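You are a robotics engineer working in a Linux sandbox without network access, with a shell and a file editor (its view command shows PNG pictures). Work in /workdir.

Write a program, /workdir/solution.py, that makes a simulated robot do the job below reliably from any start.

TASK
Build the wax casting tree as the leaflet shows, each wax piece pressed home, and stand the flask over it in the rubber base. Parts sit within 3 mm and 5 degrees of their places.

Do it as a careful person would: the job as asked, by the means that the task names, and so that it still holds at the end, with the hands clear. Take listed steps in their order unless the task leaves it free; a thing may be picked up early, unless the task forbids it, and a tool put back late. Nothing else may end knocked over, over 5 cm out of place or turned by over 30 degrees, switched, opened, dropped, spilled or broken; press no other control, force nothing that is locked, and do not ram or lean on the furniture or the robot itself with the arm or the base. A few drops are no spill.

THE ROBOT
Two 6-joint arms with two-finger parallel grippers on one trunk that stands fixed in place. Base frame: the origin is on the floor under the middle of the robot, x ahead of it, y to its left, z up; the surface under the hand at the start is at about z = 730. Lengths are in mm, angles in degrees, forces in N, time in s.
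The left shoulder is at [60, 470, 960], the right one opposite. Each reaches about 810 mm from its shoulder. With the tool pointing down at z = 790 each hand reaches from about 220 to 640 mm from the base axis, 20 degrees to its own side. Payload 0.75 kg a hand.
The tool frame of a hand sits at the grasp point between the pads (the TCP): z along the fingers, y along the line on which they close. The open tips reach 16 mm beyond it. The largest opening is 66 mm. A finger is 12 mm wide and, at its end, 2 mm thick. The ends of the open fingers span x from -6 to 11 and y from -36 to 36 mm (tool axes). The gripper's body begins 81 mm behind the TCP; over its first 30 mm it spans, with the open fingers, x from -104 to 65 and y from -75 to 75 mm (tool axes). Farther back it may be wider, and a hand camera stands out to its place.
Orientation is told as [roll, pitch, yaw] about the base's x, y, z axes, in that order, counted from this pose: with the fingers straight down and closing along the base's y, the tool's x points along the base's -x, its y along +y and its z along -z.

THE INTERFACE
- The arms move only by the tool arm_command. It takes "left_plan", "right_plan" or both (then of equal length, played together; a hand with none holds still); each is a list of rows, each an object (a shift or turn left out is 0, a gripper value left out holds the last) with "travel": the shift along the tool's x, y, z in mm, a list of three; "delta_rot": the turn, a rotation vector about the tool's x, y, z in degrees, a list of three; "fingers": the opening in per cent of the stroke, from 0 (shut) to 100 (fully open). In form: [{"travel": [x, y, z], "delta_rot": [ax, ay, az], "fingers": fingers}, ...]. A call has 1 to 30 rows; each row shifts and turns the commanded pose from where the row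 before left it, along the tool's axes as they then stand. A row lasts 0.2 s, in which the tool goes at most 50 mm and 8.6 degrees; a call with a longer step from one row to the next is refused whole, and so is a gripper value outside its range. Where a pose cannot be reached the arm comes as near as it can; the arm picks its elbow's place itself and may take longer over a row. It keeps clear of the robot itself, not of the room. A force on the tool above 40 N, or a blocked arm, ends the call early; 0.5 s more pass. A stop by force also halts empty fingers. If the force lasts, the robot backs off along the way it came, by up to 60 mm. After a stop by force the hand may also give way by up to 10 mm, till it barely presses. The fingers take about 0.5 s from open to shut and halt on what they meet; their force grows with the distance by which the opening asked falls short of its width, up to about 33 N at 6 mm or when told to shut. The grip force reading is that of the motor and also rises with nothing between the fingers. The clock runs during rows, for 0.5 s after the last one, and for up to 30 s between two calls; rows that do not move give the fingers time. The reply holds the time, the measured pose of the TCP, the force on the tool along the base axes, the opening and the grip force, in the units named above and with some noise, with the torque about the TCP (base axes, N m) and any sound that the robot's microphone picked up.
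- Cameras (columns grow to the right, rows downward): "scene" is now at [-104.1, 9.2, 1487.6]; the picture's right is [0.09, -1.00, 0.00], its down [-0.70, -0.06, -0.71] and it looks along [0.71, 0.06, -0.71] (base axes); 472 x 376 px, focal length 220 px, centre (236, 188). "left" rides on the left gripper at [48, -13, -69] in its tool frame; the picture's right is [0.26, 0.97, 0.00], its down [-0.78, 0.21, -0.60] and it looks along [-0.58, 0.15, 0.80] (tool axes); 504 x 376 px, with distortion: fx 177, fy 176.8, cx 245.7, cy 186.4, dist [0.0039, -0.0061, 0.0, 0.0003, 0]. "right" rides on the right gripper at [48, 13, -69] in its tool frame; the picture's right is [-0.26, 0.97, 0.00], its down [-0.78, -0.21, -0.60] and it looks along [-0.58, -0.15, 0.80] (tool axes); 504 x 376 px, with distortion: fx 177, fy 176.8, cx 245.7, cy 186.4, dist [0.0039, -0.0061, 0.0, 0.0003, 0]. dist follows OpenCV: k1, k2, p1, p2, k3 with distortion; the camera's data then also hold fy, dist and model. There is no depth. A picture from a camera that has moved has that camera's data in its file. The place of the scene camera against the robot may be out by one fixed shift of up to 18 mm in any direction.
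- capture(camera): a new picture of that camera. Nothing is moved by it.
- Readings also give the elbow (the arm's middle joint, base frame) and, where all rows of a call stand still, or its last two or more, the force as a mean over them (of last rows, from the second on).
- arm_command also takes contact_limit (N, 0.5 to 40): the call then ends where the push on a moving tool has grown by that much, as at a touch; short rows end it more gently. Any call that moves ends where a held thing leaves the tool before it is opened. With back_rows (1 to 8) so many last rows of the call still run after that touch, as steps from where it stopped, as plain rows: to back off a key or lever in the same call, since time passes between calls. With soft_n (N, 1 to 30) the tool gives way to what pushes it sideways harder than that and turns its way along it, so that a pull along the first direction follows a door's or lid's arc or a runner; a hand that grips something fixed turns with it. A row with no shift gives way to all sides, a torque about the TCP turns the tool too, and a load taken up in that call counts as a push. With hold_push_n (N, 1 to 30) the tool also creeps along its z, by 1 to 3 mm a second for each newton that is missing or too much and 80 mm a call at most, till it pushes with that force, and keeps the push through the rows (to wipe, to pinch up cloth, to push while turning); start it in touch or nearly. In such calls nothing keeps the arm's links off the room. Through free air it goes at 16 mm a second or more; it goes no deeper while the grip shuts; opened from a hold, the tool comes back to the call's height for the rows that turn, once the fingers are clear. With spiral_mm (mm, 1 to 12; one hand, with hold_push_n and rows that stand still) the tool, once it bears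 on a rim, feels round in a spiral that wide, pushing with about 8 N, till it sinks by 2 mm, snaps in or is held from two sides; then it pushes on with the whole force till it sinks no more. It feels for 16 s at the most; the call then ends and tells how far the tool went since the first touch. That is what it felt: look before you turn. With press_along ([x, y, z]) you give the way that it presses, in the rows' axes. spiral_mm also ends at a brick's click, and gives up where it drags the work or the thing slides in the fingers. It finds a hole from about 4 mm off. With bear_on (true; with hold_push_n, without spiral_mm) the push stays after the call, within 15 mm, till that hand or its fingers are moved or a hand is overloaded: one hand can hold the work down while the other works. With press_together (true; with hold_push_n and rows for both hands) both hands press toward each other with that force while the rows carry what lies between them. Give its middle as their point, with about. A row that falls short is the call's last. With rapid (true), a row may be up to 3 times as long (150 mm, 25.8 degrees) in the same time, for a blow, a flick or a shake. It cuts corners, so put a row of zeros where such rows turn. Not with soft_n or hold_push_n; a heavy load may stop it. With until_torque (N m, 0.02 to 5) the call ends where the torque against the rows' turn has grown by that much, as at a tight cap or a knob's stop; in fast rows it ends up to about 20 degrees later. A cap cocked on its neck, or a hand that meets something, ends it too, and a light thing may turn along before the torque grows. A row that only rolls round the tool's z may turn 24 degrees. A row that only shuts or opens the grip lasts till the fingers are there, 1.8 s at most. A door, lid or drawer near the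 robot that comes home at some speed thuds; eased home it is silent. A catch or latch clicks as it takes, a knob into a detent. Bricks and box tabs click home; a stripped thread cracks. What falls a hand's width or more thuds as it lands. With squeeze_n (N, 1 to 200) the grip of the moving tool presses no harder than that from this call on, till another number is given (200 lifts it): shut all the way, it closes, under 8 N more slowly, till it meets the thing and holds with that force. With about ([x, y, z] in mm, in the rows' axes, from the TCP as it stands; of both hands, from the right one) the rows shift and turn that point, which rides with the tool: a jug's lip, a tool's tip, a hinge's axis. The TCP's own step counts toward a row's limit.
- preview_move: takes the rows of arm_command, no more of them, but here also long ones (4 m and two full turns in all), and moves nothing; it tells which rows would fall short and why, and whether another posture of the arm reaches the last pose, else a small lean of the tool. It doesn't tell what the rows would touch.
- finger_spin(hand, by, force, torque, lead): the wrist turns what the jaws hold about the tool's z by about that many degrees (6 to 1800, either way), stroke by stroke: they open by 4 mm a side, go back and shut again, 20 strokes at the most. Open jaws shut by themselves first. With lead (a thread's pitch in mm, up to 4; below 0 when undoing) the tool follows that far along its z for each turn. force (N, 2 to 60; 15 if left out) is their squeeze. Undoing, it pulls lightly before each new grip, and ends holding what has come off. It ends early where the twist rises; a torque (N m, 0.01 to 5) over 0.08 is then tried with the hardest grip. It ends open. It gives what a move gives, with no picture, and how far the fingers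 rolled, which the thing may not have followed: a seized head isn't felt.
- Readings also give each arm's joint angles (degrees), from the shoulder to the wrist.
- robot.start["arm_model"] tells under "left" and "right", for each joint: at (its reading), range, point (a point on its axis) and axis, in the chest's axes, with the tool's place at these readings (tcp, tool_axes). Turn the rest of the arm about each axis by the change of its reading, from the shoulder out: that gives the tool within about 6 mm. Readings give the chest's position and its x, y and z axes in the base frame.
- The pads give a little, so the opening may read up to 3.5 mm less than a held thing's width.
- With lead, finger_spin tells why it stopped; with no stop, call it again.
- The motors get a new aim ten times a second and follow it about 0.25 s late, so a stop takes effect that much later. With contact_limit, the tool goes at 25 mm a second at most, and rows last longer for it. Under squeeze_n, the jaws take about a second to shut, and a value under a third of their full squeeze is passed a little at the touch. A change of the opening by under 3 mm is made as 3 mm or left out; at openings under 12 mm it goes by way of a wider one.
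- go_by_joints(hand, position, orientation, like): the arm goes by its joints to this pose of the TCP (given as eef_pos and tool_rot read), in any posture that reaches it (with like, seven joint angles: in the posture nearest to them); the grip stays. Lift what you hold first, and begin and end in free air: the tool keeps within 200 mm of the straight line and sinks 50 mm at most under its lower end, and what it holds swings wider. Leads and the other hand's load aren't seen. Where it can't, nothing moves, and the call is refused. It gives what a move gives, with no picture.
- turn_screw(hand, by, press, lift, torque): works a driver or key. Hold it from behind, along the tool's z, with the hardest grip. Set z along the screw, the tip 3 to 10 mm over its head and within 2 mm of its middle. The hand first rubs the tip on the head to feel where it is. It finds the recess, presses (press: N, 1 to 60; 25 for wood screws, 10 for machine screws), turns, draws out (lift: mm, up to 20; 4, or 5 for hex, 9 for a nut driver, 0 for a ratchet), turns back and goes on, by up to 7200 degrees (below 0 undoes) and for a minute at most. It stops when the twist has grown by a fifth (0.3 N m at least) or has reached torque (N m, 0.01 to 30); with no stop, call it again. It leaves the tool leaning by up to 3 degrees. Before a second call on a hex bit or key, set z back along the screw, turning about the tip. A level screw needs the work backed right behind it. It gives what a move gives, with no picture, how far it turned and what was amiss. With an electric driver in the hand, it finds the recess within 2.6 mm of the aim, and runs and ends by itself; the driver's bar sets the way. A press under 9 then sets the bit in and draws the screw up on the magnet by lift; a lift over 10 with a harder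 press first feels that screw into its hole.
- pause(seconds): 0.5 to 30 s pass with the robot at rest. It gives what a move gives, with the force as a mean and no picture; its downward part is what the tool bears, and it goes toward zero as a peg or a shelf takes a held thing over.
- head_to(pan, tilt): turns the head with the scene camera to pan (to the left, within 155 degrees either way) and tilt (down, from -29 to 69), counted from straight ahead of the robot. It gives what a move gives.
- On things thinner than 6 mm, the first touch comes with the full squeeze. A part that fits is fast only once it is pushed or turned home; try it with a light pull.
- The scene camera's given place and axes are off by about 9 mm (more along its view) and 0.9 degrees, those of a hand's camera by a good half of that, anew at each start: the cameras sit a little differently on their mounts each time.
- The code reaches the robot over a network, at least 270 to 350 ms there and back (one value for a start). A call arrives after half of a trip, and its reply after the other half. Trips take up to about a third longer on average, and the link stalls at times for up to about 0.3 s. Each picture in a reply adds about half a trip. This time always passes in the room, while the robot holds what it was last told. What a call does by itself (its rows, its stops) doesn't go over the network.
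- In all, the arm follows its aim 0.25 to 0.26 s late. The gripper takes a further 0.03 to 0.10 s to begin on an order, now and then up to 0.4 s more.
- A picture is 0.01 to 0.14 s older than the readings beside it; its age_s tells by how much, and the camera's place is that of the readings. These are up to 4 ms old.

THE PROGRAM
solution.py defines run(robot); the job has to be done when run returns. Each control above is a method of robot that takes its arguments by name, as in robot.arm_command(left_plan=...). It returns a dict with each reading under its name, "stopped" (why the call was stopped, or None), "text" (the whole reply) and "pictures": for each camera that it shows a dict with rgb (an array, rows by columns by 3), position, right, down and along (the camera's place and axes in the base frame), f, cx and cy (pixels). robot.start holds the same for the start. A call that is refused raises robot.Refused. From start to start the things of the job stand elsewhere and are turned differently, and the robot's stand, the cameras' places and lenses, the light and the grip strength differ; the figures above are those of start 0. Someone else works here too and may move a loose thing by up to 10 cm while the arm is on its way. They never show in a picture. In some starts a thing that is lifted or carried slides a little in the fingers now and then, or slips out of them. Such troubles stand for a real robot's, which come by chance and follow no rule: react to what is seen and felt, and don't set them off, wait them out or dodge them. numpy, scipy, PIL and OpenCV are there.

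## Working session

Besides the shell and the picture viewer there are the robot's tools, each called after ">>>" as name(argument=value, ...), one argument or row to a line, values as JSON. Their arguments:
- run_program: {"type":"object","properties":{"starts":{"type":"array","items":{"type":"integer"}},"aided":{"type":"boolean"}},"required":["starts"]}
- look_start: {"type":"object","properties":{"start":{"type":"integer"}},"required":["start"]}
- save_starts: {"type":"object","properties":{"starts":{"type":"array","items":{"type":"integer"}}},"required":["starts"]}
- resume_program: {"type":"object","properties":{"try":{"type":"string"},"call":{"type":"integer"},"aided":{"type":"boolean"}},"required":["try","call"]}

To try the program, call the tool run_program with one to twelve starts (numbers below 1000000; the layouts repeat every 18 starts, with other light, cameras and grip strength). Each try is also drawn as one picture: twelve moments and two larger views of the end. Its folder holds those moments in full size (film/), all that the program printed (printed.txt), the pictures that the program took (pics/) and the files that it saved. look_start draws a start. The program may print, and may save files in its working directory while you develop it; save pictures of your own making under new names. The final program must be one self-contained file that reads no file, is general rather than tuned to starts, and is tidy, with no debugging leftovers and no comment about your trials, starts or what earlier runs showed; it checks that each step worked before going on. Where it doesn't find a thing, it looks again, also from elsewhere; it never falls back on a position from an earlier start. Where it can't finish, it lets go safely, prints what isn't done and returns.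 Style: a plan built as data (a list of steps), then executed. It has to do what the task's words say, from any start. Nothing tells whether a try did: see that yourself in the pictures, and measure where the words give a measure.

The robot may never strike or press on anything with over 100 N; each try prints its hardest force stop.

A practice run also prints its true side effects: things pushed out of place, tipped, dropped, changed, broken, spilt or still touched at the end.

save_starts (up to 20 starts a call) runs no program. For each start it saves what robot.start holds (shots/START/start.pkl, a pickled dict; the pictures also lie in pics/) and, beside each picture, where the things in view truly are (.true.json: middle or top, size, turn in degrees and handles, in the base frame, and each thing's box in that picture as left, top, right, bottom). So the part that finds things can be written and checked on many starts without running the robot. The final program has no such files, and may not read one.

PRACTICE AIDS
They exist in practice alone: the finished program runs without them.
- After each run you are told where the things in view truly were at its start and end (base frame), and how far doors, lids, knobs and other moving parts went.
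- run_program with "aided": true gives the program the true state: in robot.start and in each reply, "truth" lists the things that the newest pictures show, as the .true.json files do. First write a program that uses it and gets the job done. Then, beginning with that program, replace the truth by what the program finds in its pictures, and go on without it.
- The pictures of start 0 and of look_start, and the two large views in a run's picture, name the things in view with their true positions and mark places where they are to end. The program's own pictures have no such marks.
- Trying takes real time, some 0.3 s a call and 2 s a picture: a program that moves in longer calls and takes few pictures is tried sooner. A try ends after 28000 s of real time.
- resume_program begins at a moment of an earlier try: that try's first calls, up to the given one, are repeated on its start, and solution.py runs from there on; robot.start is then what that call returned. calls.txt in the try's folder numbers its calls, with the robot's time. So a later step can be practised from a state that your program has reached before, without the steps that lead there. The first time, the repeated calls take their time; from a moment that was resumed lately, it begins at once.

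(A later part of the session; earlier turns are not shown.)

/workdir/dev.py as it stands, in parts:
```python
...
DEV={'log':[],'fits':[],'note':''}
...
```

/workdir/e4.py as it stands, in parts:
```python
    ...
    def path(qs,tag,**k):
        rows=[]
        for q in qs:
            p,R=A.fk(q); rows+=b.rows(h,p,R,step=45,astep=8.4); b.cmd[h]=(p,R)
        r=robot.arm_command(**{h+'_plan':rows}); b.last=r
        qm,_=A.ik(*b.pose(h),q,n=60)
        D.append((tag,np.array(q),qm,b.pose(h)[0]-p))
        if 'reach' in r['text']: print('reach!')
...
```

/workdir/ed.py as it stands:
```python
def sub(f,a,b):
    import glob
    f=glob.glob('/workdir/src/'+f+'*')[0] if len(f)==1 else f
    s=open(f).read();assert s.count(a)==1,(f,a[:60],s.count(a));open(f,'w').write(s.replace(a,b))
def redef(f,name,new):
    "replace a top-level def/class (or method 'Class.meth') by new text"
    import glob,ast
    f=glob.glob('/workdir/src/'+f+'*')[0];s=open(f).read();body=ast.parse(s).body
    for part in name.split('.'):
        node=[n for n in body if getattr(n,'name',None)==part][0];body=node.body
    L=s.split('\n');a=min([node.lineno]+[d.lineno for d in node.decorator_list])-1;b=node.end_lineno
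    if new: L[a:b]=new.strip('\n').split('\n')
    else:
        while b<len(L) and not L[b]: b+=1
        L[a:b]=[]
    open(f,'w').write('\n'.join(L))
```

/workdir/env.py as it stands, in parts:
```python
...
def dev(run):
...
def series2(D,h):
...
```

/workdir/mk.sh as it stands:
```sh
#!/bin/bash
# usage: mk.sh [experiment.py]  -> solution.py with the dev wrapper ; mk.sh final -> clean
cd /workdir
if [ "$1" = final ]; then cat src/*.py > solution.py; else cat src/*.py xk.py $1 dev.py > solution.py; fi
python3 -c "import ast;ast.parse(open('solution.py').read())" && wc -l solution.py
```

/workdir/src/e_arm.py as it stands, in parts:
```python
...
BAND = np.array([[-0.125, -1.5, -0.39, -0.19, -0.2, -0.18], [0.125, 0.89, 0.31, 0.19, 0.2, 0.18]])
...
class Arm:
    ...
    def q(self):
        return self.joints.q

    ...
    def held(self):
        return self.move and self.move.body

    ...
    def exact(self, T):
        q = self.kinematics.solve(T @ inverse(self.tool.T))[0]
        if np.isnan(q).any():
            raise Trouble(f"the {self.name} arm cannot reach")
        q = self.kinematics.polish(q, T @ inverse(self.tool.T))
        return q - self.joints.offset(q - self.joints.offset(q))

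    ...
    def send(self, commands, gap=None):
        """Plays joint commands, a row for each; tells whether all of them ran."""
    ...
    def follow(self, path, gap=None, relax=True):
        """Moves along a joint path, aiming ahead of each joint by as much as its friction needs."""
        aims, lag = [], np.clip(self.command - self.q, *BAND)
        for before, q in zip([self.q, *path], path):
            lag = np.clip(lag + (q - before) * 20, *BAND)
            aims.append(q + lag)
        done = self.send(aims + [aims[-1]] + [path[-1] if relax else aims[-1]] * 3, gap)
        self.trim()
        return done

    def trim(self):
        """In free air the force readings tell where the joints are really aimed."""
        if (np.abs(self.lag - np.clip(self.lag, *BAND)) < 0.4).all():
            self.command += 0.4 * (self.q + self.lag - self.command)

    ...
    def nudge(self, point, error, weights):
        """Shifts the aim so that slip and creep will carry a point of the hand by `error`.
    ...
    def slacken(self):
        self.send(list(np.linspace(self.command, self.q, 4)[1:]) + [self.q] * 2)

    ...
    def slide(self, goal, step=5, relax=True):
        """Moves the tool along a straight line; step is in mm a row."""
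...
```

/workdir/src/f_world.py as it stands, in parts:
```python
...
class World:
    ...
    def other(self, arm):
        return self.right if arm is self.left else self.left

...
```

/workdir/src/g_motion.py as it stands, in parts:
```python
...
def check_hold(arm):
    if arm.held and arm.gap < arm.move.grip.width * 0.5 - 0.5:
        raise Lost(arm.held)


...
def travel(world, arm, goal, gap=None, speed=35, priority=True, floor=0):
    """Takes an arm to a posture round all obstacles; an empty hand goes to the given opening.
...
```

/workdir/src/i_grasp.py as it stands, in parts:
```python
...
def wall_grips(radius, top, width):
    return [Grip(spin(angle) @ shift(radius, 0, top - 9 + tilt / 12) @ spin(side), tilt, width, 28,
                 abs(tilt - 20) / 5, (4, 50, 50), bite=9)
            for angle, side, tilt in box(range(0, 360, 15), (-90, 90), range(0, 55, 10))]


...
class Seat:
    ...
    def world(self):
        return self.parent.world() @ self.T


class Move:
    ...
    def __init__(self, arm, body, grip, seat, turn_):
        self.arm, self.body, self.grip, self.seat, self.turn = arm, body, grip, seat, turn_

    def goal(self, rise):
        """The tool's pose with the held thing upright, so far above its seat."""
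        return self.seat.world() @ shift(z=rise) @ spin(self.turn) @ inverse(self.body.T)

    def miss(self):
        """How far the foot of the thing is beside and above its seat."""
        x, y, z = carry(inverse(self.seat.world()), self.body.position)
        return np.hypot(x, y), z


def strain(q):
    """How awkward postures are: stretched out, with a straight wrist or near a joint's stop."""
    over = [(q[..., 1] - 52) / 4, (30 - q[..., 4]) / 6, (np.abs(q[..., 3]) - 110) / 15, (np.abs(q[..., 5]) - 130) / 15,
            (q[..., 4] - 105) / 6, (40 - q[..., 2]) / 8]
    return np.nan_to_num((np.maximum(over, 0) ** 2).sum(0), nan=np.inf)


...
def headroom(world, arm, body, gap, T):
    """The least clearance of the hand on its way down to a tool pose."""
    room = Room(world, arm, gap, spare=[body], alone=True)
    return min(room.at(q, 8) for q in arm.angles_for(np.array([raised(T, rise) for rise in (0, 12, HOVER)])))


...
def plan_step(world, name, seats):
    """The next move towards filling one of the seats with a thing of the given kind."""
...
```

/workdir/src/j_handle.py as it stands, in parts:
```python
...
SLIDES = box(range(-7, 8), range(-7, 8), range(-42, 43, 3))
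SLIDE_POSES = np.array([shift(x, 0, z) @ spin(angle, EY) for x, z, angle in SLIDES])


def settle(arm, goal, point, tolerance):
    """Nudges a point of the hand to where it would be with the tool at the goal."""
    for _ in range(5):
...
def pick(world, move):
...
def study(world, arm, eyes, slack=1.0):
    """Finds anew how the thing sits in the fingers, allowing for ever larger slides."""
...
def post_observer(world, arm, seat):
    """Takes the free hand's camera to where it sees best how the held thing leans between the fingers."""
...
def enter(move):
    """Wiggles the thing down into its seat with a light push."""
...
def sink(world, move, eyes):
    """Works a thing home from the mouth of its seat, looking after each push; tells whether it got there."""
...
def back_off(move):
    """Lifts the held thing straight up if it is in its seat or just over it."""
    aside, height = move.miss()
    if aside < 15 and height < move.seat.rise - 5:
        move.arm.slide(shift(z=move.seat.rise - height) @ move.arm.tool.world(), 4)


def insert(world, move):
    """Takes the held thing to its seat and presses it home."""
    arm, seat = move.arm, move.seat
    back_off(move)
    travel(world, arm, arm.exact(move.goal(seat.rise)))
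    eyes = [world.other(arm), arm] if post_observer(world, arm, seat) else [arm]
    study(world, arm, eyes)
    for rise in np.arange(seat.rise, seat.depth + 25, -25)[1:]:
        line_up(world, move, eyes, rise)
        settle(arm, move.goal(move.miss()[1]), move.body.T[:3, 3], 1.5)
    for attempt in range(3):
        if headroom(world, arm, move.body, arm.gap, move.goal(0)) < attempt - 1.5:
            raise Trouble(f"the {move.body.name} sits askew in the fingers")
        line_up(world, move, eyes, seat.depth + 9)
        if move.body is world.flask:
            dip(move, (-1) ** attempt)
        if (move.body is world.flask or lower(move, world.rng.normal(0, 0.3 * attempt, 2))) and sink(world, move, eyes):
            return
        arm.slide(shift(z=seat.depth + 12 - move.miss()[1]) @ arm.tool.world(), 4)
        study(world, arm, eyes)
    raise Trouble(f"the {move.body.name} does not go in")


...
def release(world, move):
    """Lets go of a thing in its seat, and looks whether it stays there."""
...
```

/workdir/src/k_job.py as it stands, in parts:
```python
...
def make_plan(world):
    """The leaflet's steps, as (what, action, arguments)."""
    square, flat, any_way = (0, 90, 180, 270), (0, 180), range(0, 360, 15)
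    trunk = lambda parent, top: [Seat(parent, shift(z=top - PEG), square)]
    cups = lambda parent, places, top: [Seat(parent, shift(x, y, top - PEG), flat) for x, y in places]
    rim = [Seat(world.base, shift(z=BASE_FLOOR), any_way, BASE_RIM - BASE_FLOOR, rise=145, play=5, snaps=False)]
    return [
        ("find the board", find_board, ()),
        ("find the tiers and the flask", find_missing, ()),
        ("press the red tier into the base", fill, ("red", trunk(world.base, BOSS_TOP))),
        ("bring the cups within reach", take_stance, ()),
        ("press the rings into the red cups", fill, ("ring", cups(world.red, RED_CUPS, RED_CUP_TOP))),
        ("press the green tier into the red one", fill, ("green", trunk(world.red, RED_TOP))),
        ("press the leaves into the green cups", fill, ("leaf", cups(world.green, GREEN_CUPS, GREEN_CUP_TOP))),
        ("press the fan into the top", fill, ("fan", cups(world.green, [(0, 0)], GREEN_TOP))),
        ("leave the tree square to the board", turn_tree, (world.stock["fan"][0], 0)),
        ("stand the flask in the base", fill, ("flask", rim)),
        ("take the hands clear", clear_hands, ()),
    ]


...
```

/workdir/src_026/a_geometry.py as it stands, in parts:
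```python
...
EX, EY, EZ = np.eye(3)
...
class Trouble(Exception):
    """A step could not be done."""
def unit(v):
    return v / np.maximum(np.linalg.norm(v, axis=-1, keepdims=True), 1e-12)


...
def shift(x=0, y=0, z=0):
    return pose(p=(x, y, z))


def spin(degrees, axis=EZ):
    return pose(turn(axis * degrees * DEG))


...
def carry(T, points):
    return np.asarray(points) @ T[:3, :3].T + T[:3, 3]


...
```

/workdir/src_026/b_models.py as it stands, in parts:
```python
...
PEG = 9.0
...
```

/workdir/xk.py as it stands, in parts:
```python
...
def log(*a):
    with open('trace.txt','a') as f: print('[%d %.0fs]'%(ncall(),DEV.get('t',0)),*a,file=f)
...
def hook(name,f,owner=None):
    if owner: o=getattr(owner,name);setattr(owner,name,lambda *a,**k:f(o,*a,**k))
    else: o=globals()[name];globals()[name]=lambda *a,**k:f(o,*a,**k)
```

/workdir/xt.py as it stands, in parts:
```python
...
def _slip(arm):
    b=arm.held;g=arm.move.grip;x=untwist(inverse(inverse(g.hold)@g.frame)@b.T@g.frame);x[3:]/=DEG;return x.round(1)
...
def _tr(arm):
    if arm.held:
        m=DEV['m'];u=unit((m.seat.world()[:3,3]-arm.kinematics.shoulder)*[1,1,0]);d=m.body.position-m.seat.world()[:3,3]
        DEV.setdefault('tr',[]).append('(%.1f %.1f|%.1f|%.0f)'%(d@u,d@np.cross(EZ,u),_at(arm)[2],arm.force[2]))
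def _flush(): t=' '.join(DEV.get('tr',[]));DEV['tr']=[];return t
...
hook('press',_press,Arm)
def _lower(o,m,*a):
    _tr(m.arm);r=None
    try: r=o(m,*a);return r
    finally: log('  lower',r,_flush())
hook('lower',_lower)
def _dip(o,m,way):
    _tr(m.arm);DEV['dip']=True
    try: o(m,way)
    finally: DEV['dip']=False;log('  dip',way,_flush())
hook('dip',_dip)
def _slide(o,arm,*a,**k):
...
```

```bash
cd /workdir && cat > e12.py <<'EOF'
from ed import *
redef('j','dip','''
def hook_in(world, move, eyes):
    """Lowers the flask over the tree, tilts its far edge into the rim, draws it against that and rights it.

    The arm's sideways bias is learnt on the way down.
    """
    arm, seat, bias = move.arm, move.seat, np.zeros(3)
    way, start = unit((arm.held.middle - arm.tool.position) * [1, 1, 0]), move.miss()[1]
    for height, tilt, aside in FLASK_WAY[FLASK_WAY[:, 0] < start]:
        foot = carry(seat.world(), height * EZ)
        tip = shift(*foot + aside * way - bias) @ spin(tilt, np.cross(EZ, way)) @ shift(*-foot)
        arm.slide(tip @ move.goal(height), 4 if height > 40 else 2, relax=False)
        check_hold(arm)
        if height > seat.depth:
            study(world, arm, eyes, 0.3)
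            bias += 0.7 * (arm.held.position - carry(seat.world(), height * EZ) - aside * way) * [1, 1, 0]
    return True
''')
sub('j','''SLIDE_POSES = np.array([shift(x, 0, z) @ spin(angle, EY) for x, z, angle in SLIDES])
''','''SLIDE_POSES = np.array([shift(x, 0, z) @ spin(angle, EY) for x, z, angle in SLIDES])
# The flask's way into the rim: height over its seat, tilt and sideways shift of its foot.
FLASK_WAY = np.array([(120, 0, 0), (95, 0, 0), (70, 0, 0), (48, 0, 0), (34, 5, -3), (22, 5, -4.5),
                      (7, 5, -4.5), (6, 5, 2.5), (4, 0, 0.5)])
''')
redef('j','lower','''
def lower(world, move, eyes):
    """Feels a peg down to the mouth of its seat; tells whether it got there in line."""
    arm, seat = move.arm, move.seat
    arm.slide(move.goal(seat.depth + 9), 4, relax=False)
    study(world, arm, eyes, 0.3)
    for _ in range(14):
        error = carry(seat.world(), seat.depth * EZ) - arm.held.position
        height, aside = -error[2], np.hypot(*error[:2])
        if height < 0.2:
            return aside < 2
        error[2] = np.clip(-1 - height, -2.5, 0) if aside < 0.7 + 0.2 * height else np.clip(2 - height, -2, 1)
        arm.nudge(arm.held.position, error, np.array([1, 1, 0.7]))
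        check_hold(arm)
        if height > 2:
            arm.trim()
    return height < 1.5
''')
redef('j','line_up','')
redef('j','insert','''
def insert(world, move):
    """Takes the held thing to its seat and presses it home."""
    arm, body, seat = move.arm, move.body, move.seat
    approach, retreat = (hook_in, 65) if body is world.flask else (lower, PEG + 16)
    back_off(move)
    travel(world, arm, arm.exact(move.goal(seat.rise)))
    eyes = [world.other(arm), arm] if post_observer(world, arm, seat) else [arm]
    for attempt in range(3):
        study(world, arm, eyes)
        if headroom(world, arm, body, arm.gap, move.goal(0)) < attempt - 1.5:
            raise Trouble(f"the {body.name} sits askew in the fingers")
        if approach(world, move, eyes) and sink(world, move, eyes):
            return
        arm.slide(shift(z=retreat - move.miss()[1]) @ arm.tool.world(), 4)
    raise Trouble(f"the {body.name} does not go in")
''')
sub('i','(40 - q[..., 2]) / 8]','(52 - q[..., 2]) / 7]')
sub('i','(-90, 90), range(0, 55, 10))','(-90, 90), (0, 10, 20, 30, 40, 48, 55))')
sub('k','rise=145','rise=140')
sub('e','''        done = self.send(aims + [aims[-1]]''','''        lead = int(abs(aims[0][1] - path[0][1] - self.command[1] + self.q[1]) / 0.8)
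        aims = list(np.linspace(self.command, aims[0], lead + 2)[1:]) + aims[1:]
        done = self.send(aims + [aims[-1]]''')
sub('e','''        if (np.abs(self.lag - np.clip(self.lag, *BAND)) < 0.4).all():''','''        if not self.weight and (np.abs(self.lag - np.clip(self.lag, *BAND)) < 0.4).all():''')
sub('e','"""In free air the force readings tell where the joints are really aimed."""','"""In free air and without a weight the force readings tell where the joints are really aimed."""')
sub('xt.py','''def _lower(o,m,*a):
    _tr(m.arm);r=None
    try: r=o(m,*a);return r''','''def _lower(o,W,m,*a):
    r=None
    try: r=o(W,m,*a);return r''')
sub('xt.py','''def _dip(o,m,way):
    _tr(m.arm);DEV['dip']=True
    try: o(m,way)
    finally: DEV['dip']=False;log('  dip',way,_flush())
hook('dip',_dip)''','''def _dip(o,W,m,e):
    _tr(m.arm);DEV['dip']=True
    try: return o(W,m,e)
    finally: DEV['dip']=False;log('  dip',_flush())
hook('hook_in',_dip)''')
EOF
python3 e12.py; cp xt.py xf.py; cat >> xf.py <<'EOF'
# flask trials with injected belief errors
def _trials(W,name,seats):
    seat=seats[0];m=plan_step(W,name,seats);pick(W,m);arm=m.arm
    travel(W,arm,arm.exact(m.goal(seat.rise)));eyes=[W.other(arm),arm] if post_observer(W,arm,seat) else [arm];study(W,arm,eyes)
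    out=unit((seat.world()[:3,3]-arm.kinematics.shoulder)*[1,1,0]);side=np.cross(EZ,out);T0=seat.T.copy()
    for e in [(0,0),(1.5,0),(-1.5,0),(0,1.5),(0,-1.5)]:
        log('TRIAL',e)
        seat.T=shift(*(e[0]*out+e[1]*side))@T0;hook_in(W,m,eyes);enter(m);seat.T=T0;arm.slacken();study(W,arm,eyes)
        log('RESULT',e,np.round(m.miss(),1),_slip(arm));arm.slide(shift(z=65-m.miss()[1])@arm.tool.world(),4);study(W,arm,eyes)
    insert(W,m);release(W,m)
def _plan2(o,W):
    p=o(W);a=DEV['plan'][-2][2]
    return p[:2]+[('trials',_trials,a)]+p[-1:]
hook('make_plan',_plan2)
EOF
./mk.sh xf.py
```

```text
2206 solution.py
```

>>> run_program(
  starts=[24,36],
  aided=true,
)

```text
start 24: the program ran to its end; ended at 340 s after 125 calls; force stops 1, the hardest at 40 N; side effects: none; picture: runs/030_start24/film.png
truly, at the start (base frame, mm): steel casting flask middle [609.0, -260.0, 809.0], turned -171.0 degrees; red wax tier middle [601.0, -111.0, 762.0], turned 17.0 degrees; green wax tier middle [442.0, 68.0, 766.0], turned 78.0 degrees; beeswax ring middle [460.0, 310.0, 762.0], turned -90.0 degrees; beeswax ring middle [460.0, 260.0, 762.0], turned -90.0 degrees; beeswax ring middle [460.0, 210.0, 762.0], turned -90.0 degrees; beeswax ring middle [460.0, 160.0, 762.0], turned -90.0 degrees; beeswax leaf middle [550.0, 310.0, 765.0], turned -90.0 degrees; beeswax leaf middle [550.0, 260.0, 765.0], turned -90.0 degrees; beeswax leaf middle [550.0, 210.0, 765.0], turned -90.0 degrees; beeswax leaf middle [550.0, 160.0, 765.0], turned -90.0 degrees; beeswax fan middle [640.0, 210.0, 764.0], turned -90.0 degrees; rubber sprue base middle [570.0, 20.0, 750.0], turned -90.0 degrees; casting kit board middle [550.0, 20.0, 741.0], turned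 -90.0 degrees
truly, at the end (base frame, mm): steel casting flask middle [570.0, 23.0, 826.0], turned 165.0 degrees; red wax tier middle [601.0, -111.0, 762.0], turned 17.0 degrees; green wax tier middle [442.0, 68.0, 766.0], turned 78.0 degrees; beeswax leaf middle [550.0, 160.0, 765.0], turned -90.0 degrees; beeswax fan middle [640.0, 210.0, 764.0], turned -90.0 degrees; striped cloth middle [565.0, 513.0, 757.0], its own corners [[664.0, 561.0, 748.0], [696.0, 516.0, 744.0], [475.0, 395.0, 730.0], [469.0, 564.0, 730.0]], 29% lying open
Done: find the board.
Done: find the tiers and the flask.
  ! call 120 stopped in row 21 (right hand): the force on the tool passed its limit at 40 N (the readings are from after the stop); the commanded pose is now the measured one ['stopped in row 21 (right hand): the force on the tool passed its limit at 40 N (the readings are from after the stop); the commanded pose is now the measured one']
Giving up: the right arm was stopped. Not done: trials; take the hands clear.

start 36: the program ran to its end; ended at 368 s after 138 calls; force stops 1, the hardest at 40 N; side effects: none; picture: runs/030_start36/film.png
truly, at the start (base frame, mm): steel casting flask middle [488.0, -87.0, 809.0], turned 91.0 degrees; red wax tier middle [367.0, 65.0, 762.0], turned -173.0 degrees; green wax tier middle [566.0, 19.0, 766.0], turned 56.0 degrees; beeswax ring middle [360.0, 360.0, 762.0], turned -90.0 degrees; beeswax ring middle [360.0, 310.0, 762.0], turned -90.0 degrees; beeswax ring middle [360.0, 260.0, 762.0], turned -90.0 degrees; beeswax ring middle [360.0, 210.0, 762.0], turned -90.0 degrees; beeswax leaf middle [450.0, 360.0, 765.0], turned -90.0 degrees; beeswax leaf middle [450.0, 310.0, 765.0], turned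 -90.0 degrees; beeswax leaf middle [450.0, 260.0, 765.0], turned -90.0 degrees; beeswax leaf middle [450.0, 210.0, 765.0], turned -90.0 degrees; beeswax fan middle [540.0, 260.0, 764.0], turned -90.0 degrees; rubber sprue base middle [470.0, 70.0, 750.0], turned -90.0 degrees; casting kit board middle [450.0, 70.0, 741.0], turned -90.0 degrees; striped cloth middle [465.0, 563.0, 757.0], its own corners [[564.0, 611.0, 748.0], [596.0, 566.0, 744.0], [375.0, 445.0, 730.0], [369.0, 614.0, 730.0]], 29% lying open
truly, at the end (base frame, mm): steel casting flask middle [552.0, -71.0, 809.0], turned 121.0 degrees; red wax tier middle [367.0, 65.0, 762.0], turned -173.0 degrees; green wax tier middle [566.0, 19.0, 766.0], turned 56.0 degrees; beeswax leaf middle [450.0, 210.0, 765.0], turned -90.0 degrees; striped cloth middle [465.0, 563.0, 757.0], its own corners [[564.0, 611.0, 748.0], [596.0, 566.0, 744.0], [375.0, 445.0, 730.0], [369.0, 614.0, 730.0]], 29% lying open
Done: find the board.
Done: find the tiers and the flask.
  ! call 129 stopped in row 22 (right hand): the force on the tool passed its limit at 40 N (the readings are from after the stop); the commanded pose is now the measured one ['stopped in row 22 (right hand): the force on the tool passed its limit at 40 N (the readings are from after the stop); the commanded pose is now the measured one']
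Giving up: the right arm was stopped. Not done: trials; take the hands clear.
```

```bash
cd /workdir && for s in 24 36; do grep -E "PICK|shut|dip|enter|RESULT|TROUBLE|released" runs/030_start$s/trace.txt | cut -c1-290; done
```

```text
[30 94s] PICK right flask at [  39.  -280.2    0.3] tilt 55 askew 0 to [0. 0. 8.]    cpu 18
[39 115s]  shut: off [-0.4 -0.4 -0.1  0.  -0.1  0. ] gap 2.8 F [-5. -2.  4.]
[67 185s]   dip (4.1 -2.9|145.8|-6) (-2.2 0.2|117.3|-6) 0.9° (-2.0 -0.8|89.4|1) 1.1° (0.3 -1.6|67.9|1) 0.9° (0.5 -1.5|46.0|-3) 0.9° (-3.2 -4.7|31.6|-3) 6.0° (-3.0 -5.2|18.2|1) 6.3° (-1.5 -6.3|10.5|5) 6.4° (0.7 -1.2|9.8|1) 6.5° (3.3 2.3|10.0|-3) 1.1°
[68 188s]   enter None 4~: (-5.6 -1.8|0.3|-6) []
[71 190s] RESULT (0, 0) [1.3 1.9] [-1.1 -0.6 -2.   0.9 -2.7  1. ]
[77 212s]   dip (-8.8 -11.0|13.4|-15) (-2.6 -6.6|13.0|0) 5.8° (1.7 -2.9|13.1|2) 6.2° (2.4 -3.4|13.3|-1) 1.3°
[78 216s]   enter None 4~: (-0.7 -8.7|12.2|5) []
[81 218s] RESULT (1.5, 0) [ 9.3 12.1] [-1.  -0.6 -2.9 -1.  -6.1 -0.5]
[90 242s]   dip (-8.2 -12.7|28.4|-12) (-4.2 -6.4|17.3|-1) 6.4° (0.0 -6.9|9.7|5) 6.2° (2.2 -2.3|9.7|-1) 6.1° (4.0 -0.9|11.3|-1) 1.3°
[93 254s]   enter None 4~: (-1.5 -2.1|11.8|-2) 4~: (0.6 -3.2|11.1|5) 5~: (-0.7 -3.9|11.8|2) []
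[96 256s] RESULT (-1.5, 0) [ 3.9 12.3] [-1.1 -0.6 -3.1 -0.4 -6.9 -1.1]
[105 281s]   dip (-10.5 -11.1|29.3|-12) (-4.9 -6.8|20.4|-2) 5.9° (0.9 -5.0|10.6|2) 6.0° (-0.9 -1.7|4.5|-1) 6.5° (-0.2 -2.0|0.1|-5) 1.3°
[106 285s]   enter None 4~: (-1.5 -3.4|-0.4|-4) []
[109 287s] RESULT (0, 1.5) [1.8 0.9] [-1.1 -0.5 -3.5 -0.6 -7.3 -2.1]
[115 309s]   dip (-7.4 -3.9|21.8|-12) (-2.3 -5.8|11.4|0) 6.0° (1.6 -2.2|12.0|1) 6.4° (2.6 0.2|9.9|-2) 1.3°
[116 313s]   enter None 4~: (-4.4 -2.1|1.6|-1) []
[119 314s] RESULT (0, -1.5) [2.2 3.5] [-1.1 -0.5 -3.8  0.9 -9.6 -3. ]
[120 322s]   TROUBLE the right arm was stopped
[120 322s]   TROUBLE the right arm cannot reach
[120 322s]   TROUBLE the right arm cannot reach
[30 96s] PICK right flask at [  17.8 -156.    -0.8] tilt 48 askew 0 to [0. 0. 8.]    cpu 18
[39 117s]  shut: off [ 0.6 -0.4  0.6  0.1  0.2 -0.1] gap 3.8 F [-5. -6.  0.]
[67 181s]   dip (1.7 -1.0|135.9|-2) (-1.8 0.4|118.0|-1) 0.6° (-0.5 -1.9|94.4|2) 0.9° (0.3 -1.3|68.4|2) 0.8° (-0.2 2.2|46.0|0) 0.6° (-0.6 -3.8|34.0|-4) 5.4° (-2.2 -5.5|21.4|1) 5.6° (-1.2 -4.9|10.0|2) 5.8° (1.0 0.7|6.5|-2) 5.6° (-0.3 -0.6|0.2|-7) 0.7°
[68 184s]   enter None 4~: (1.5 -1.0|0.3|5) []
[71 186s] RESULT (0, 0) [0.4 0.5] [-1.2 -0.4 -0.7 -0.1 -4.7 -1.4]
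[80 212s]   dip (-6.1 -3.9|24.2|-14) (-2.0 -5.8|22.9|-2) 5.6° (-1.0 -7.5|9.9|6) 6.0° (1.5 -3.0|11.4|-0) 5.8° (2.3 -2.7|12.1|-0) 1.1°
[81 216s]   enter None 4~: (-2.6 -2.5|1.8|-1) []
[84 218s] RESULT (1.5, 0) [1.5 2.5] [-1.2 -0.4 -0.8  0.5 -7.2 -2. ]
[93 244s]   dip (-5.5 -5.0|26.7|-13) (-0.1 -5.2|22.7|-3) 5.4° (0.0 -8.5|10.1|4) 5.9° (1.6 -5.6|10.7|2) 5.9° (3.0 -3.4|11.6|-2) 1.3°
[96 255s]   enter None 4~: (2.4 -3.3|10.9|4) 4~: (-0.3 -0.1|13.5|-4) 5~: (1.8 -4.3|10.6|5) []
[99 257s] RESULT (-1.5, 0) [ 5.7 11.4] [-1.2 -0.3 -0.5  0.3 -6.2 -1.5]
[114 294s]   dip (-9.4 -5.3|55.4|-5) (-3.6 -1.8|39.8|-6) 1.2° (0.5 -3.3|33.5|-4) 5.6° (0.7 -4.6|21.7|1) 5.7° (-0.7 -7.0|9.4|4) 6.0° (-0.0 -1.3|5.8|-2) 5.7° (-0.4 -1.8|0.6|-7) 0.7°
[115 298s]   enter None 4~: (0.6 -3.7|-0.3|6) []
[118 300s] RESULT (0, 1.5) [1.1 0.7] [-1.2 -0.4 -0.5  0.4 -5.6 -1.3]
[124 320s]   dip (-6.6 -4.0|19.6|-13) (-0.4 -7.0|10.4|-1) 5.7° (1.9 0.9|5.5|-3) 5.5° (0.5 -0.8|0.0|-7) 0.6°
[125 324s]   enter None 4~: (0.6 -1.7|-0.2|1) []
[128 325s] RESULT (0, -1.5) [1.3 0.5] [-1.1 -0.4 -0.7  0.4 -7.5 -1.6]
[129 334s]   TROUBLE the right arm was stopped
```

```bash
cd /workdir && python3 - <<'EOF'
from env import *
for run_,L in (('030_start24',(45,48,51,54,57,60,63,68,69,72,75,82,97,110,120)),('030_start36',(45,48,51,54,57,68,69,72,75,85,100,103,129))):
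  D=dev(run_);S=series2(D,'right');print(run_)
  for i,q,c,F,tau,p in zip(S['i'],S['q'],S['c'],S['F'],S['tau'],S['p']):
    if i in L: print(i,len(D['log'][i][1].get('right_plan',[])),'q',q.round(1),'c-q',(c-q).round(1),'F',F.round(0),'tau',tau[1:3].round(1),'p',p.round(0),'L',D['log'][i][2]['left_force'])
print(D['log'][72][2]['text'][-600:])
EOF
```

```text
030_start24
68 14 q [ 47.3  49.2  59.8 -50.7  36.8  69. ] c-q [ 0.  -1.6 -0.4 -0.7  0.2  0.7] F [ 2.  1. -6.] tau [3.1 1.3] p [586. -36. 889.] L [-0.7, -0.7, -0.3]
69 5 q [ 47.4  49.2  59.9 -51.1  37.1  68.9] c-q [ 0.  -0.8  0.  -1.2 -0.3  0.7] F [-3. -4. -3.] tau [1.4 1.4] p [586. -36. 889.] L [0.6, -0.1, -0.1]
72 21 q [ 47.7  49.1  55.4 -43.5  43.   58.5] c-q [-0.1 -4.8 -0.2 -0.5 -0.3  0.4] F [ 20.  23. -15.] tau [10.8  2.3] p [582. -36. 904.] L [0.4, -0.9, -0.2]
75 18 q [ 47.8  53.   47.  -38.5  47.1  51.3] c-q [ 0.1  0.5 -0.3 -0.4 -0.4  0.6] F [-17. -20.   0.] tau [-2.3  1.3] p [587. -24. 904.] L [0.8, -0.3, 0.0]
82 19 q [ 46.   50.1  48.9 -33.1  47.   46.6] c-q [ 0.1 -3.5 -0.6 -0.5 -0.3  0.7] F [  8.   9. -12.] tau [8.1 3.1] p [590. -37. 918.] L [0.2, 0.0, 0.1]
97 19 q [ 46.1  48.7  51.4 -33.5  45.7  48. ] c-q [ 0.1 -3.7 -0.1 -0.4 -0.5  0.5] F [  6.   6. -12.] tau [7.3 2.9] p [586. -37. 919.] L [-0.4, -0.8, 0.1]
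110 22 q [ 46.3  49.7  50.5 -32.5  46.   46.7] c-q [ 0.  -4.4 -0.  -0.5 -0.6  0.7] F [ 15.  16. -12.] tau [9.3 2.7] p [584. -33. 912.] L [0.0, -0.2, 0.2]
120 21 q [ 46.   50.3  47.6 -28.9  49.   41.8] c-q [-0.1 -3.8 -0.7  0.1 -0.  -0. ] F [ 22.  23. -11.] tau [9.2 1.7] p [583. -34. 915.] L [0.2, -0.3, -0.2]
030_start36
68 14 q [ 53.1  43.7  65.8 -27.2  33.2  39. ] c-q [-0.   0.5  0.4 -0.4  0.2  0.7] F [-4. -4.  5.] tau [-2.9 -0.9] p [495.  26. 888.] L [-1.0, 0.6, -0.1]
69 5 q [ 53.2  43.7  65.8 -27.6  33.3  39.3] c-q [-0.  -0.8 -0.2 -0.3 -0.1  0.1] F [-1. -2. -4.] tau [1.6 1. ] p [495.  26. 888.] L [0.0, -0.1, -0.8]
72 22 q [ 53.3  43.4  59.8 -22.4  42.5  32.2] c-q [ 0.  -4.3  0.1 -0.3 -0.5  0.3] F [ 10.  13. -14.] tau [9.4 2.9] p [494.  25. 913.] L [-0.6, 0.1, 0.5]
75 14 q [ 55.2  45.1  57.1 -27.7  44.8  34.6] c-q [ 0.1  0.3 -0.6 -0.3  0.1  0.4] F [ -7. -12.  -2.] tau [-0.1  1.7] p [490.  34. 915.] L [-0.7, 0.4, 0.6]
85 21 q [ 53.2  44.6  55.9 -20.   47.5  29.3] c-q [ 0.  -3.7 -0.6 -0.3 -0.1  0.2] F [  9.  11. -13.] tau [8.7 3.1] p [493.  25. 916.] L [0.2, 0.7, 1.3]
100 19 q [ 52.8  42.5  54.9 -18.5  48.4  27.3] c-q [ 0.1 -1.2 -0.8 -0.   0.1  0.1] F [ 4.  5. -5.] tau [4.1 1.7] p [495.  24. 944.] L [-0.6, 0.3, 0.6]
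103 8 q [ 53.5  41.6  60.7 -22.6  41.9  32.6] c-q [ 0.1 -2.7 -0.2 -0.  -0.5  0.4] F [16. 21. -6.] tau [6.6 0.4] p [491.  26. 928.] L [-0.4, -0.2, 0.0]
129 22 q [ 52.9  44.5  56.9 -19.7  45.9  28.8] c-q [ 0.1 -3.9 -0.9 -0.   0.6  0. ] F [ 23.  30. -12.] tau [11.   1.4] p [494.  24. 913.] L [-0.5, -1.0, 0.2]
 [25.6, 36.3, 0.0, 95.7, 50.9, 49.5, -81.1]
left_elbow: [263.0, 373.0, 1167.0]
right_eef_pos: [493.8, 25.3, 913.0]
right_tool_rot: [-3.1, -39.0, 34.1]
right_force: [9.3, 12.6, -12.9]
right_mean force: [9.65, 13.32, -14.31]
right_torque: [0.0, -0.29, 0.1]
right_finger_gap: 3.2
right_grasp_force: 33.0
right_joint angles: [53.3, 43.4, 0.0, 59.9, -22.4, 42.4, 32.2]
right_elbow: [209.1, -270.0, 1136.9]
right joints allow a turn about the tool's z of: [140.0, -200.0]
chest position: [0.1, -0.1, 959.9]
chest axes: [[1.0, 0.0, -0.0001], [0.0, 1.0, 0.0], [0.0001, 0.0, 1.0]]
head pan, tilt: [-0.1, 52.0]
```

```bash
cd /workdir && cat > e12.py <<'EOF'
from ed import *
redef('j','hook_in','''
def hook_in(world, move, eyes):
    """Lowers the flask over the tree, tilts its far edge into the rim, draws it against that and rights it.

    The arm's bias is learnt on the long way down; a second try starts just above the rim.
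    """
    arm, seat = move.arm, move.seat
    way, start = unit((arm.held.middle - arm.tool.position) * [1, 1, 0]), move.miss()[1]
    for height, tilt, aside in FLASK_WAY[FLASK_WAY[:, 0] < max(start - 10, 23)]:
        foot = carry(seat.world(), height * EZ)
        tip = shift(*foot + aside * way - move.bias) @ spin(tilt, np.cross(EZ, way)) @ shift(*-foot)
        arm.slide(tip @ move.goal(height), 4 if height > 40 else 2, relax=False)
        check_hold(arm)
        if height > seat.depth and start > 50:
            study(world, arm, eyes, 0.3)
            move.bias += 0.6 * (arm.held.position - carry(seat.world(), height * EZ) - aside * way)
    return True
''')
sub('j','(7, 5, -4.5), (6, 5, 2.5), (4, 0, 0.5)','(9.5, 5, -4.5), (8, 5, 7), (5, 0, 4)')
sub('i','self.arm, self.body, self.grip, self.seat, self.turn = arm, body, grip, seat, turn_','self.arm, self.body, self.grip, self.seat, self.turn = arm, body, grip, seat, turn_\n        self.bias = np.zeros(3)')
sub('j','approach, retreat = (hook_in, 65) if body is world.flask else (lower, PEG + 16)','approach = hook_in if body is world.flask else lower')
sub('j','shift(z=retreat - move.miss()[1])','shift(z=seat.depth + 14 - move.miss()[1])')
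sub('xf.py',"arm.slide(shift(z=65-m.miss()[1])@arm.tool.world(),4);study(W,arm,eyes)","""arm.slide(shift(z=26-m.miss()[1])@arm.tool.world(),4)
        for _ in range(3):
            if m.miss()[1]<16: arm.nudge(m.body.position,np.array([0,0,6.]),np.array([.3,.3,1]))
        study(W,arm,eyes)""")
sub('xf.py',"    insert(W,m);release(W,m)","    hook_in(W,m,eyes);log(sink(W,m,eyes));release(W,m)")
EOF
python3 e12.py;./mk.sh xf.py
```

```text
2210 solution.py
```

>>> run_program(
  starts=[24,36],
  aided=true,
)

```text
start 24: the program ran to its end; ended at 168 s after 54 calls; force stops 0; side effects: none; picture: runs/031_start24/film.png
truly, at the start (base frame, mm): steel casting flask middle [609.0, -260.0, 809.0], turned -171.0 degrees; red wax tier middle [601.0, -111.0, 762.0], turned 17.0 degrees; green wax tier middle [442.0, 68.0, 766.0], turned 78.0 degrees; beeswax ring middle [460.0, 310.0, 762.0], turned -90.0 degrees; beeswax ring middle [460.0, 260.0, 762.0], turned -90.0 degrees; beeswax ring middle [460.0, 210.0, 762.0], turned -90.0 degrees; beeswax ring middle [460.0, 160.0, 762.0], turned -90.0 degrees; beeswax leaf middle [550.0, 310.0, 765.0], turned -90.0 degrees; beeswax leaf middle [550.0, 260.0, 765.0], turned -90.0 degrees; beeswax leaf middle [550.0, 210.0, 765.0], turned -90.0 degrees; beeswax leaf middle [550.0, 160.0, 765.0], turned -90.0 degrees; beeswax fan middle [640.0, 210.0, 764.0], turned -90.0 degrees; rubber sprue base middle [570.0, 20.0, 750.0], turned -90.0 degrees; casting kit board middle [550.0, 20.0, 741.0], turned -90.0 degrees
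truly, at the end (base frame, mm): steel casting flask middle [464.0, -130.0, 809.0], turned 132.0 degrees; red wax tier middle [607.0, -98.0, 759.0], turned 15.0 degrees; green wax tier middle [452.0, 13.0, 757.0], turned 41.0 degrees; beeswax leaf middle [550.0, 160.0, 765.0], turned -90.0 degrees; striped cloth middle [565.0, 513.0, 757.0], its own corners [[664.0, 561.0, 748.0], [696.0, 516.0, 744.0], [475.0, 395.0, 730.0], [469.0, 564.0, 730.0]], 29% lying open
Done: find the board.
Done: find the tiers and the flask.
Giving up: the right arm cannot reach. Not done: trials; take the hands clear.

start 36: the program ran to its end; ended at 375 s after 138 calls; force stops 0; side effects: none; picture: runs/031_start36/film.png
truly, at the start (base frame, mm): steel casting flask middle [488.0, -87.0, 809.0], turned 91.0 degrees; red wax tier middle [367.0, 65.0, 762.0], turned -173.0 degrees; green wax tier middle [566.0, 19.0, 766.0], turned 56.0 degrees; beeswax ring middle [360.0, 360.0, 762.0], turned -90.0 degrees; beeswax ring middle [360.0, 310.0, 762.0], turned -90.0 degrees; beeswax ring middle [360.0, 260.0, 762.0], turned -90.0 degrees; beeswax ring middle [360.0, 210.0, 762.0], turned -90.0 degrees; beeswax leaf middle [450.0, 360.0, 765.0], turned -90.0 degrees; beeswax leaf middle [450.0, 310.0, 765.0], turned -90.0 degrees; beeswax leaf middle [450.0, 260.0, 765.0], turned -90.0 degrees; beeswax leaf middle [450.0, 210.0, 765.0], turned -90.0 degrees; beeswax fan middle [540.0, 260.0, 764.0], turned -90.0 degrees; rubber sprue base middle [470.0, 70.0, 750.0], turned -90.0 degrees; casting kit board middle [450.0, 70.0, 741.0], turned -90.0 degrees; striped cloth middle [465.0, 563.0, 757.0], its own corners [[564.0, 611.0, 748.0], [596.0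, 566.0, 744.0], [375.0, 445.0, 730.0], [369.0, 614.0, 730.0]], 29% lying open
truly, at the end (base frame, mm): steel casting flask middle [471.0, 68.0, 817.0], turned 45.0 degrees; red wax tier middle [367.0, 65.0, 762.0], turned -173.0 degrees; green wax tier middle [566.0, 19.0, 766.0], turned 56.0 degrees; beeswax leaf middle [450.0, 260.0, 765.0], turned -90.0 degrees; beeswax leaf middle [450.0, 210.0, 765.0], turned -90.0 degrees; beeswax fan middle [540.0, 260.0, 764.0], turned -90.0 degrees; striped cloth middle [465.0, 563.0, 757.0], its own corners [[564.0, 611.0, 748.0], [596.0, 566.0, 744.0], [375.0, 445.0, 730.0], [369.0, 614.0, 730.0]], 29% lying open
Done: find the board.
Done: find the tiers and the flask.
  ! call 44 None ["left hand out of reach, approached as far as the arm can: row 17 (row 17: the arm would meet the robot's body; short by 5.0 mm and 1.0 degrees)"]
Done: trials.
Done: take the hands clear.
```

```bash
cd /workdir && for s in 24 36; do grep -E "PICK|shut|dip|enter|RESULT|TROUBLE|released" runs/031_start$s/trace.txt | cut -c1-290; done
```

```text
[28 91s] PICK right flask at [  38.1 -279.8    0.3] tilt 55 askew 0 to [0. 0. 8.]    cpu 19
[40 118s]  shut: off [ 0.6  0.6 -0.2 -0.4  0.1  0.2] gap 3.2 F [12. -0. -0.]
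[47 138s]   TROUBLE the right arm cannot reach
[47 138s]   dip (32.8 -24.9|144.3|-0)
[31 103s] PICK right flask at [  17.7 -156.5   -0. ] tilt 48 askew 0 to [0. 0. 8.]    cpu 20
[40 128s]  shut: off [ 0.6 -0.5 -0.5 -0.4  0.2 -0. ] gap 2.9 F [-13.  -5.  -0.]
[68 201s]   dip (15.0 15.8|140.3|-3) (-0.7 -1.9|120.7|-10) 0.3° (1.3 -1.8|97.3|-0) 0.4° (-2.0 -2.7|67.4|1) 0.4° (-0.5 2.0|49.1|2) 0.4° (-2.2 3.1|33.7|-5) 5.2° (-1.7 2.2|23.7|1) 4.9° (-3.0 2.2|8.7|1) 4.9° (3.4 -2.7|9.4|-3) 5.2° (2.0 -2.5|0.7|-5) 0.4°
[69 205s]   enter None 4~: (-2.6 -1.0|0.0|-6) []
[72 207s] RESULT (0, 0) [1.2 0.5] [ 0.2 -0.  -2.5  4.7 -8.9  1.9]
[79 229s]   dip (-2.3 0.4|15.5|-5) (-2.5 4.0|21.1|-5) 4.9° (-2.6 3.7|10.5|3) 5.0° (0.9 -3.0|9.1|-3) 5.5° (0.6 -2.1|0.7|-5) 0.4°
[80 233s]   enter None 4~: (-2.3 0.1|0.1|-6) []
[83 235s] RESULT (1.5, 0) [1.5 0.8] [  0.4  -0.   -2.8   5.  -10.3   1.5]
[91 257s]   dip (-3.5 -3.9|19.9|-9) (1.3 -0.8|19.5|-9) (-2.5 3.7|20.7|-5) 4.8° (-3.0 4.4|9.5|1) 4.9° (1.6 -3.4|8.2|-4) 5.1° (0.2 -3.1|0.3|-5) 0.7°
[92 261s]   enter None 4~: (-2.6 -0.2|0.5|-4) []
[95 263s] RESULT (-1.5, 0) [2.1 0.8] [  0.6   0.   -2.9   5.4 -12.7   1.2]
[103 286s]   dip (-6.2 -1.4|18.7|-9) (-2.0 -0.0|18.6|-9) (-2.6 4.3|20.3|-4) 5.0° (-0.5 3.4|11.0|5) 4.8° (2.1 -4.2|8.0|-4) 4.9° (0.3 -3.7|0.4|-4) 0.6°
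[104 290s]   enter None 4~: (-2.7 0.3|1.9|-5) []
[107 292s] RESULT (0, 1.5) [2.4 3.1] [  0.9   0.   -3.1   5.2 -14.3   0.7]
[115 315s]   dip (-4.3 -3.0|22.4|-8) (-2.1 1.3|22.0|-8) (-3.1 3.7|20.2|-6) 4.8° (-0.4 5.4|9.4|6) 5.2° (1.6 -2.0|7.7|-4) 5.4° (0.7 -1.9|0.7|-4) 0.3°
[116 319s]   enter None 4~: (-2.3 0.4|1.4|-5) []
[119 320s] RESULT (0, -1.5) [2.1 1.8] [  1.1   0.1  -3.2   5.7 -15.6   0.6]
[127 343s]   dip (-4.6 -2.7|22.9|-8) (-1.1 -0.3|22.9|-8) (-2.8 3.4|20.8|-6) 4.9° (-2.0 4.2|10.0|3) 5.0° (1.4 -3.1|8.1|-4) 5.2° (0.2 -2.1|0.3|-4) 0.4°
[129 350s]   enter None 4~: (-2.0 -0.4|2.5|-6) 4~: (-1.5 0.2|-0.4|5) []
[136 362s]  released flask at [  0.3  -1.4   0.4   0.5  -0.4 165.5] sup 0.68/189 base [-0.3 -0.1 -0.  -0.1  0.1 -0.6]
```

```bash
cd /workdir && ls && wc -l src/* && cat mk.sh && ls runs | tail -20
```

```text
ba.py
dev.py
e1.py
e10.py
e11.py
e12.py
e2.py
e3.py
e4.py
e5.py
e6.py
e7.py
e8.py
e9.py
ed.py
env.py
fake.py
fing.pkl
fits12.pkl
fits30.pkl
kin.py
kit0.py
lib0.py
lib1.py
mk.sh
o1.txt
o2.txt
pics
replay.py
runs
sf.py
shots
show.py
solution.py
src
src_024
src_025
src_026
st
start0
t1.pkl
t1.py
t10.py
t11.py
t12.py
t13.py
t14.py
t15.py
t16.py
t17.py
t18.py
t19.py
t2.pkl
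t2.py
t20.py
t21.py
t22.py
t23.py
t24.py
t25.py
t3.py
t30.py
t31.py
t32.py
t33.py
t34.py
t35.py
t36.py
t4.py
t40.py
t41.py
t42.py
t42b.py
t43.py
t44.py
t45.py
t46.py
t47.py
t48.py
t49.py
t5.py
t50.py
t51.py
t52.py
t53.py
t54.py
t55.py
t56.py
t57.py
t58.py
t59.py
t6.py
t60.py
t61.py
t62.py
t63.py
t64.py
t65.py
t66.py
t67.py
t68.py
t69.py
t7.py
t70.py
t71.py
t72.py
t73.py
t8.py
t9.py
tools.py
v
vis.py
x1.py
x10.py
x11.py
x12.py
x13.py
x2.py
x3.py
x4.py
x5.py
x6.py
x7.py
x8.py
x9.py
xf.py
xk.py
xk_old.py
xs.py
xt.py
  213 src/a_geometry.py
   88 src/b_models.py
   99 src/c_belief.py
  233 src/d_vision.py
  345 src/e_arm.py
   55 src/f_world.py
  151 src/g_motion.py
  228 src/h_search.py
  239 src/i_grasp.py
  294 src/j_handle.py
   97 src/k_job.py
 2042 total
#!/bin/bash
# usage: mk.sh [experiment.py]  -> solution.py with the dev wrapper ; mk.sh final -> clean
cd /workdir
if [ "$1" = final ]; then cat src/*.py > solution.py; else cat src/*.py xk.py $1 dev.py > solution.py; fi
python3 -c "import ast;ast.parse(open('solution.py').read())" && wc -l solution.py
024_start32
024_start7
025_start1
025_start12
025_start26
025_start32
026_start22
026_start24
026_start29
026_start38
027_start24
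027_start38
028_start24
028_start33
029_start24
029_start33
030_start24
030_start36
031_start24
031_start36
```

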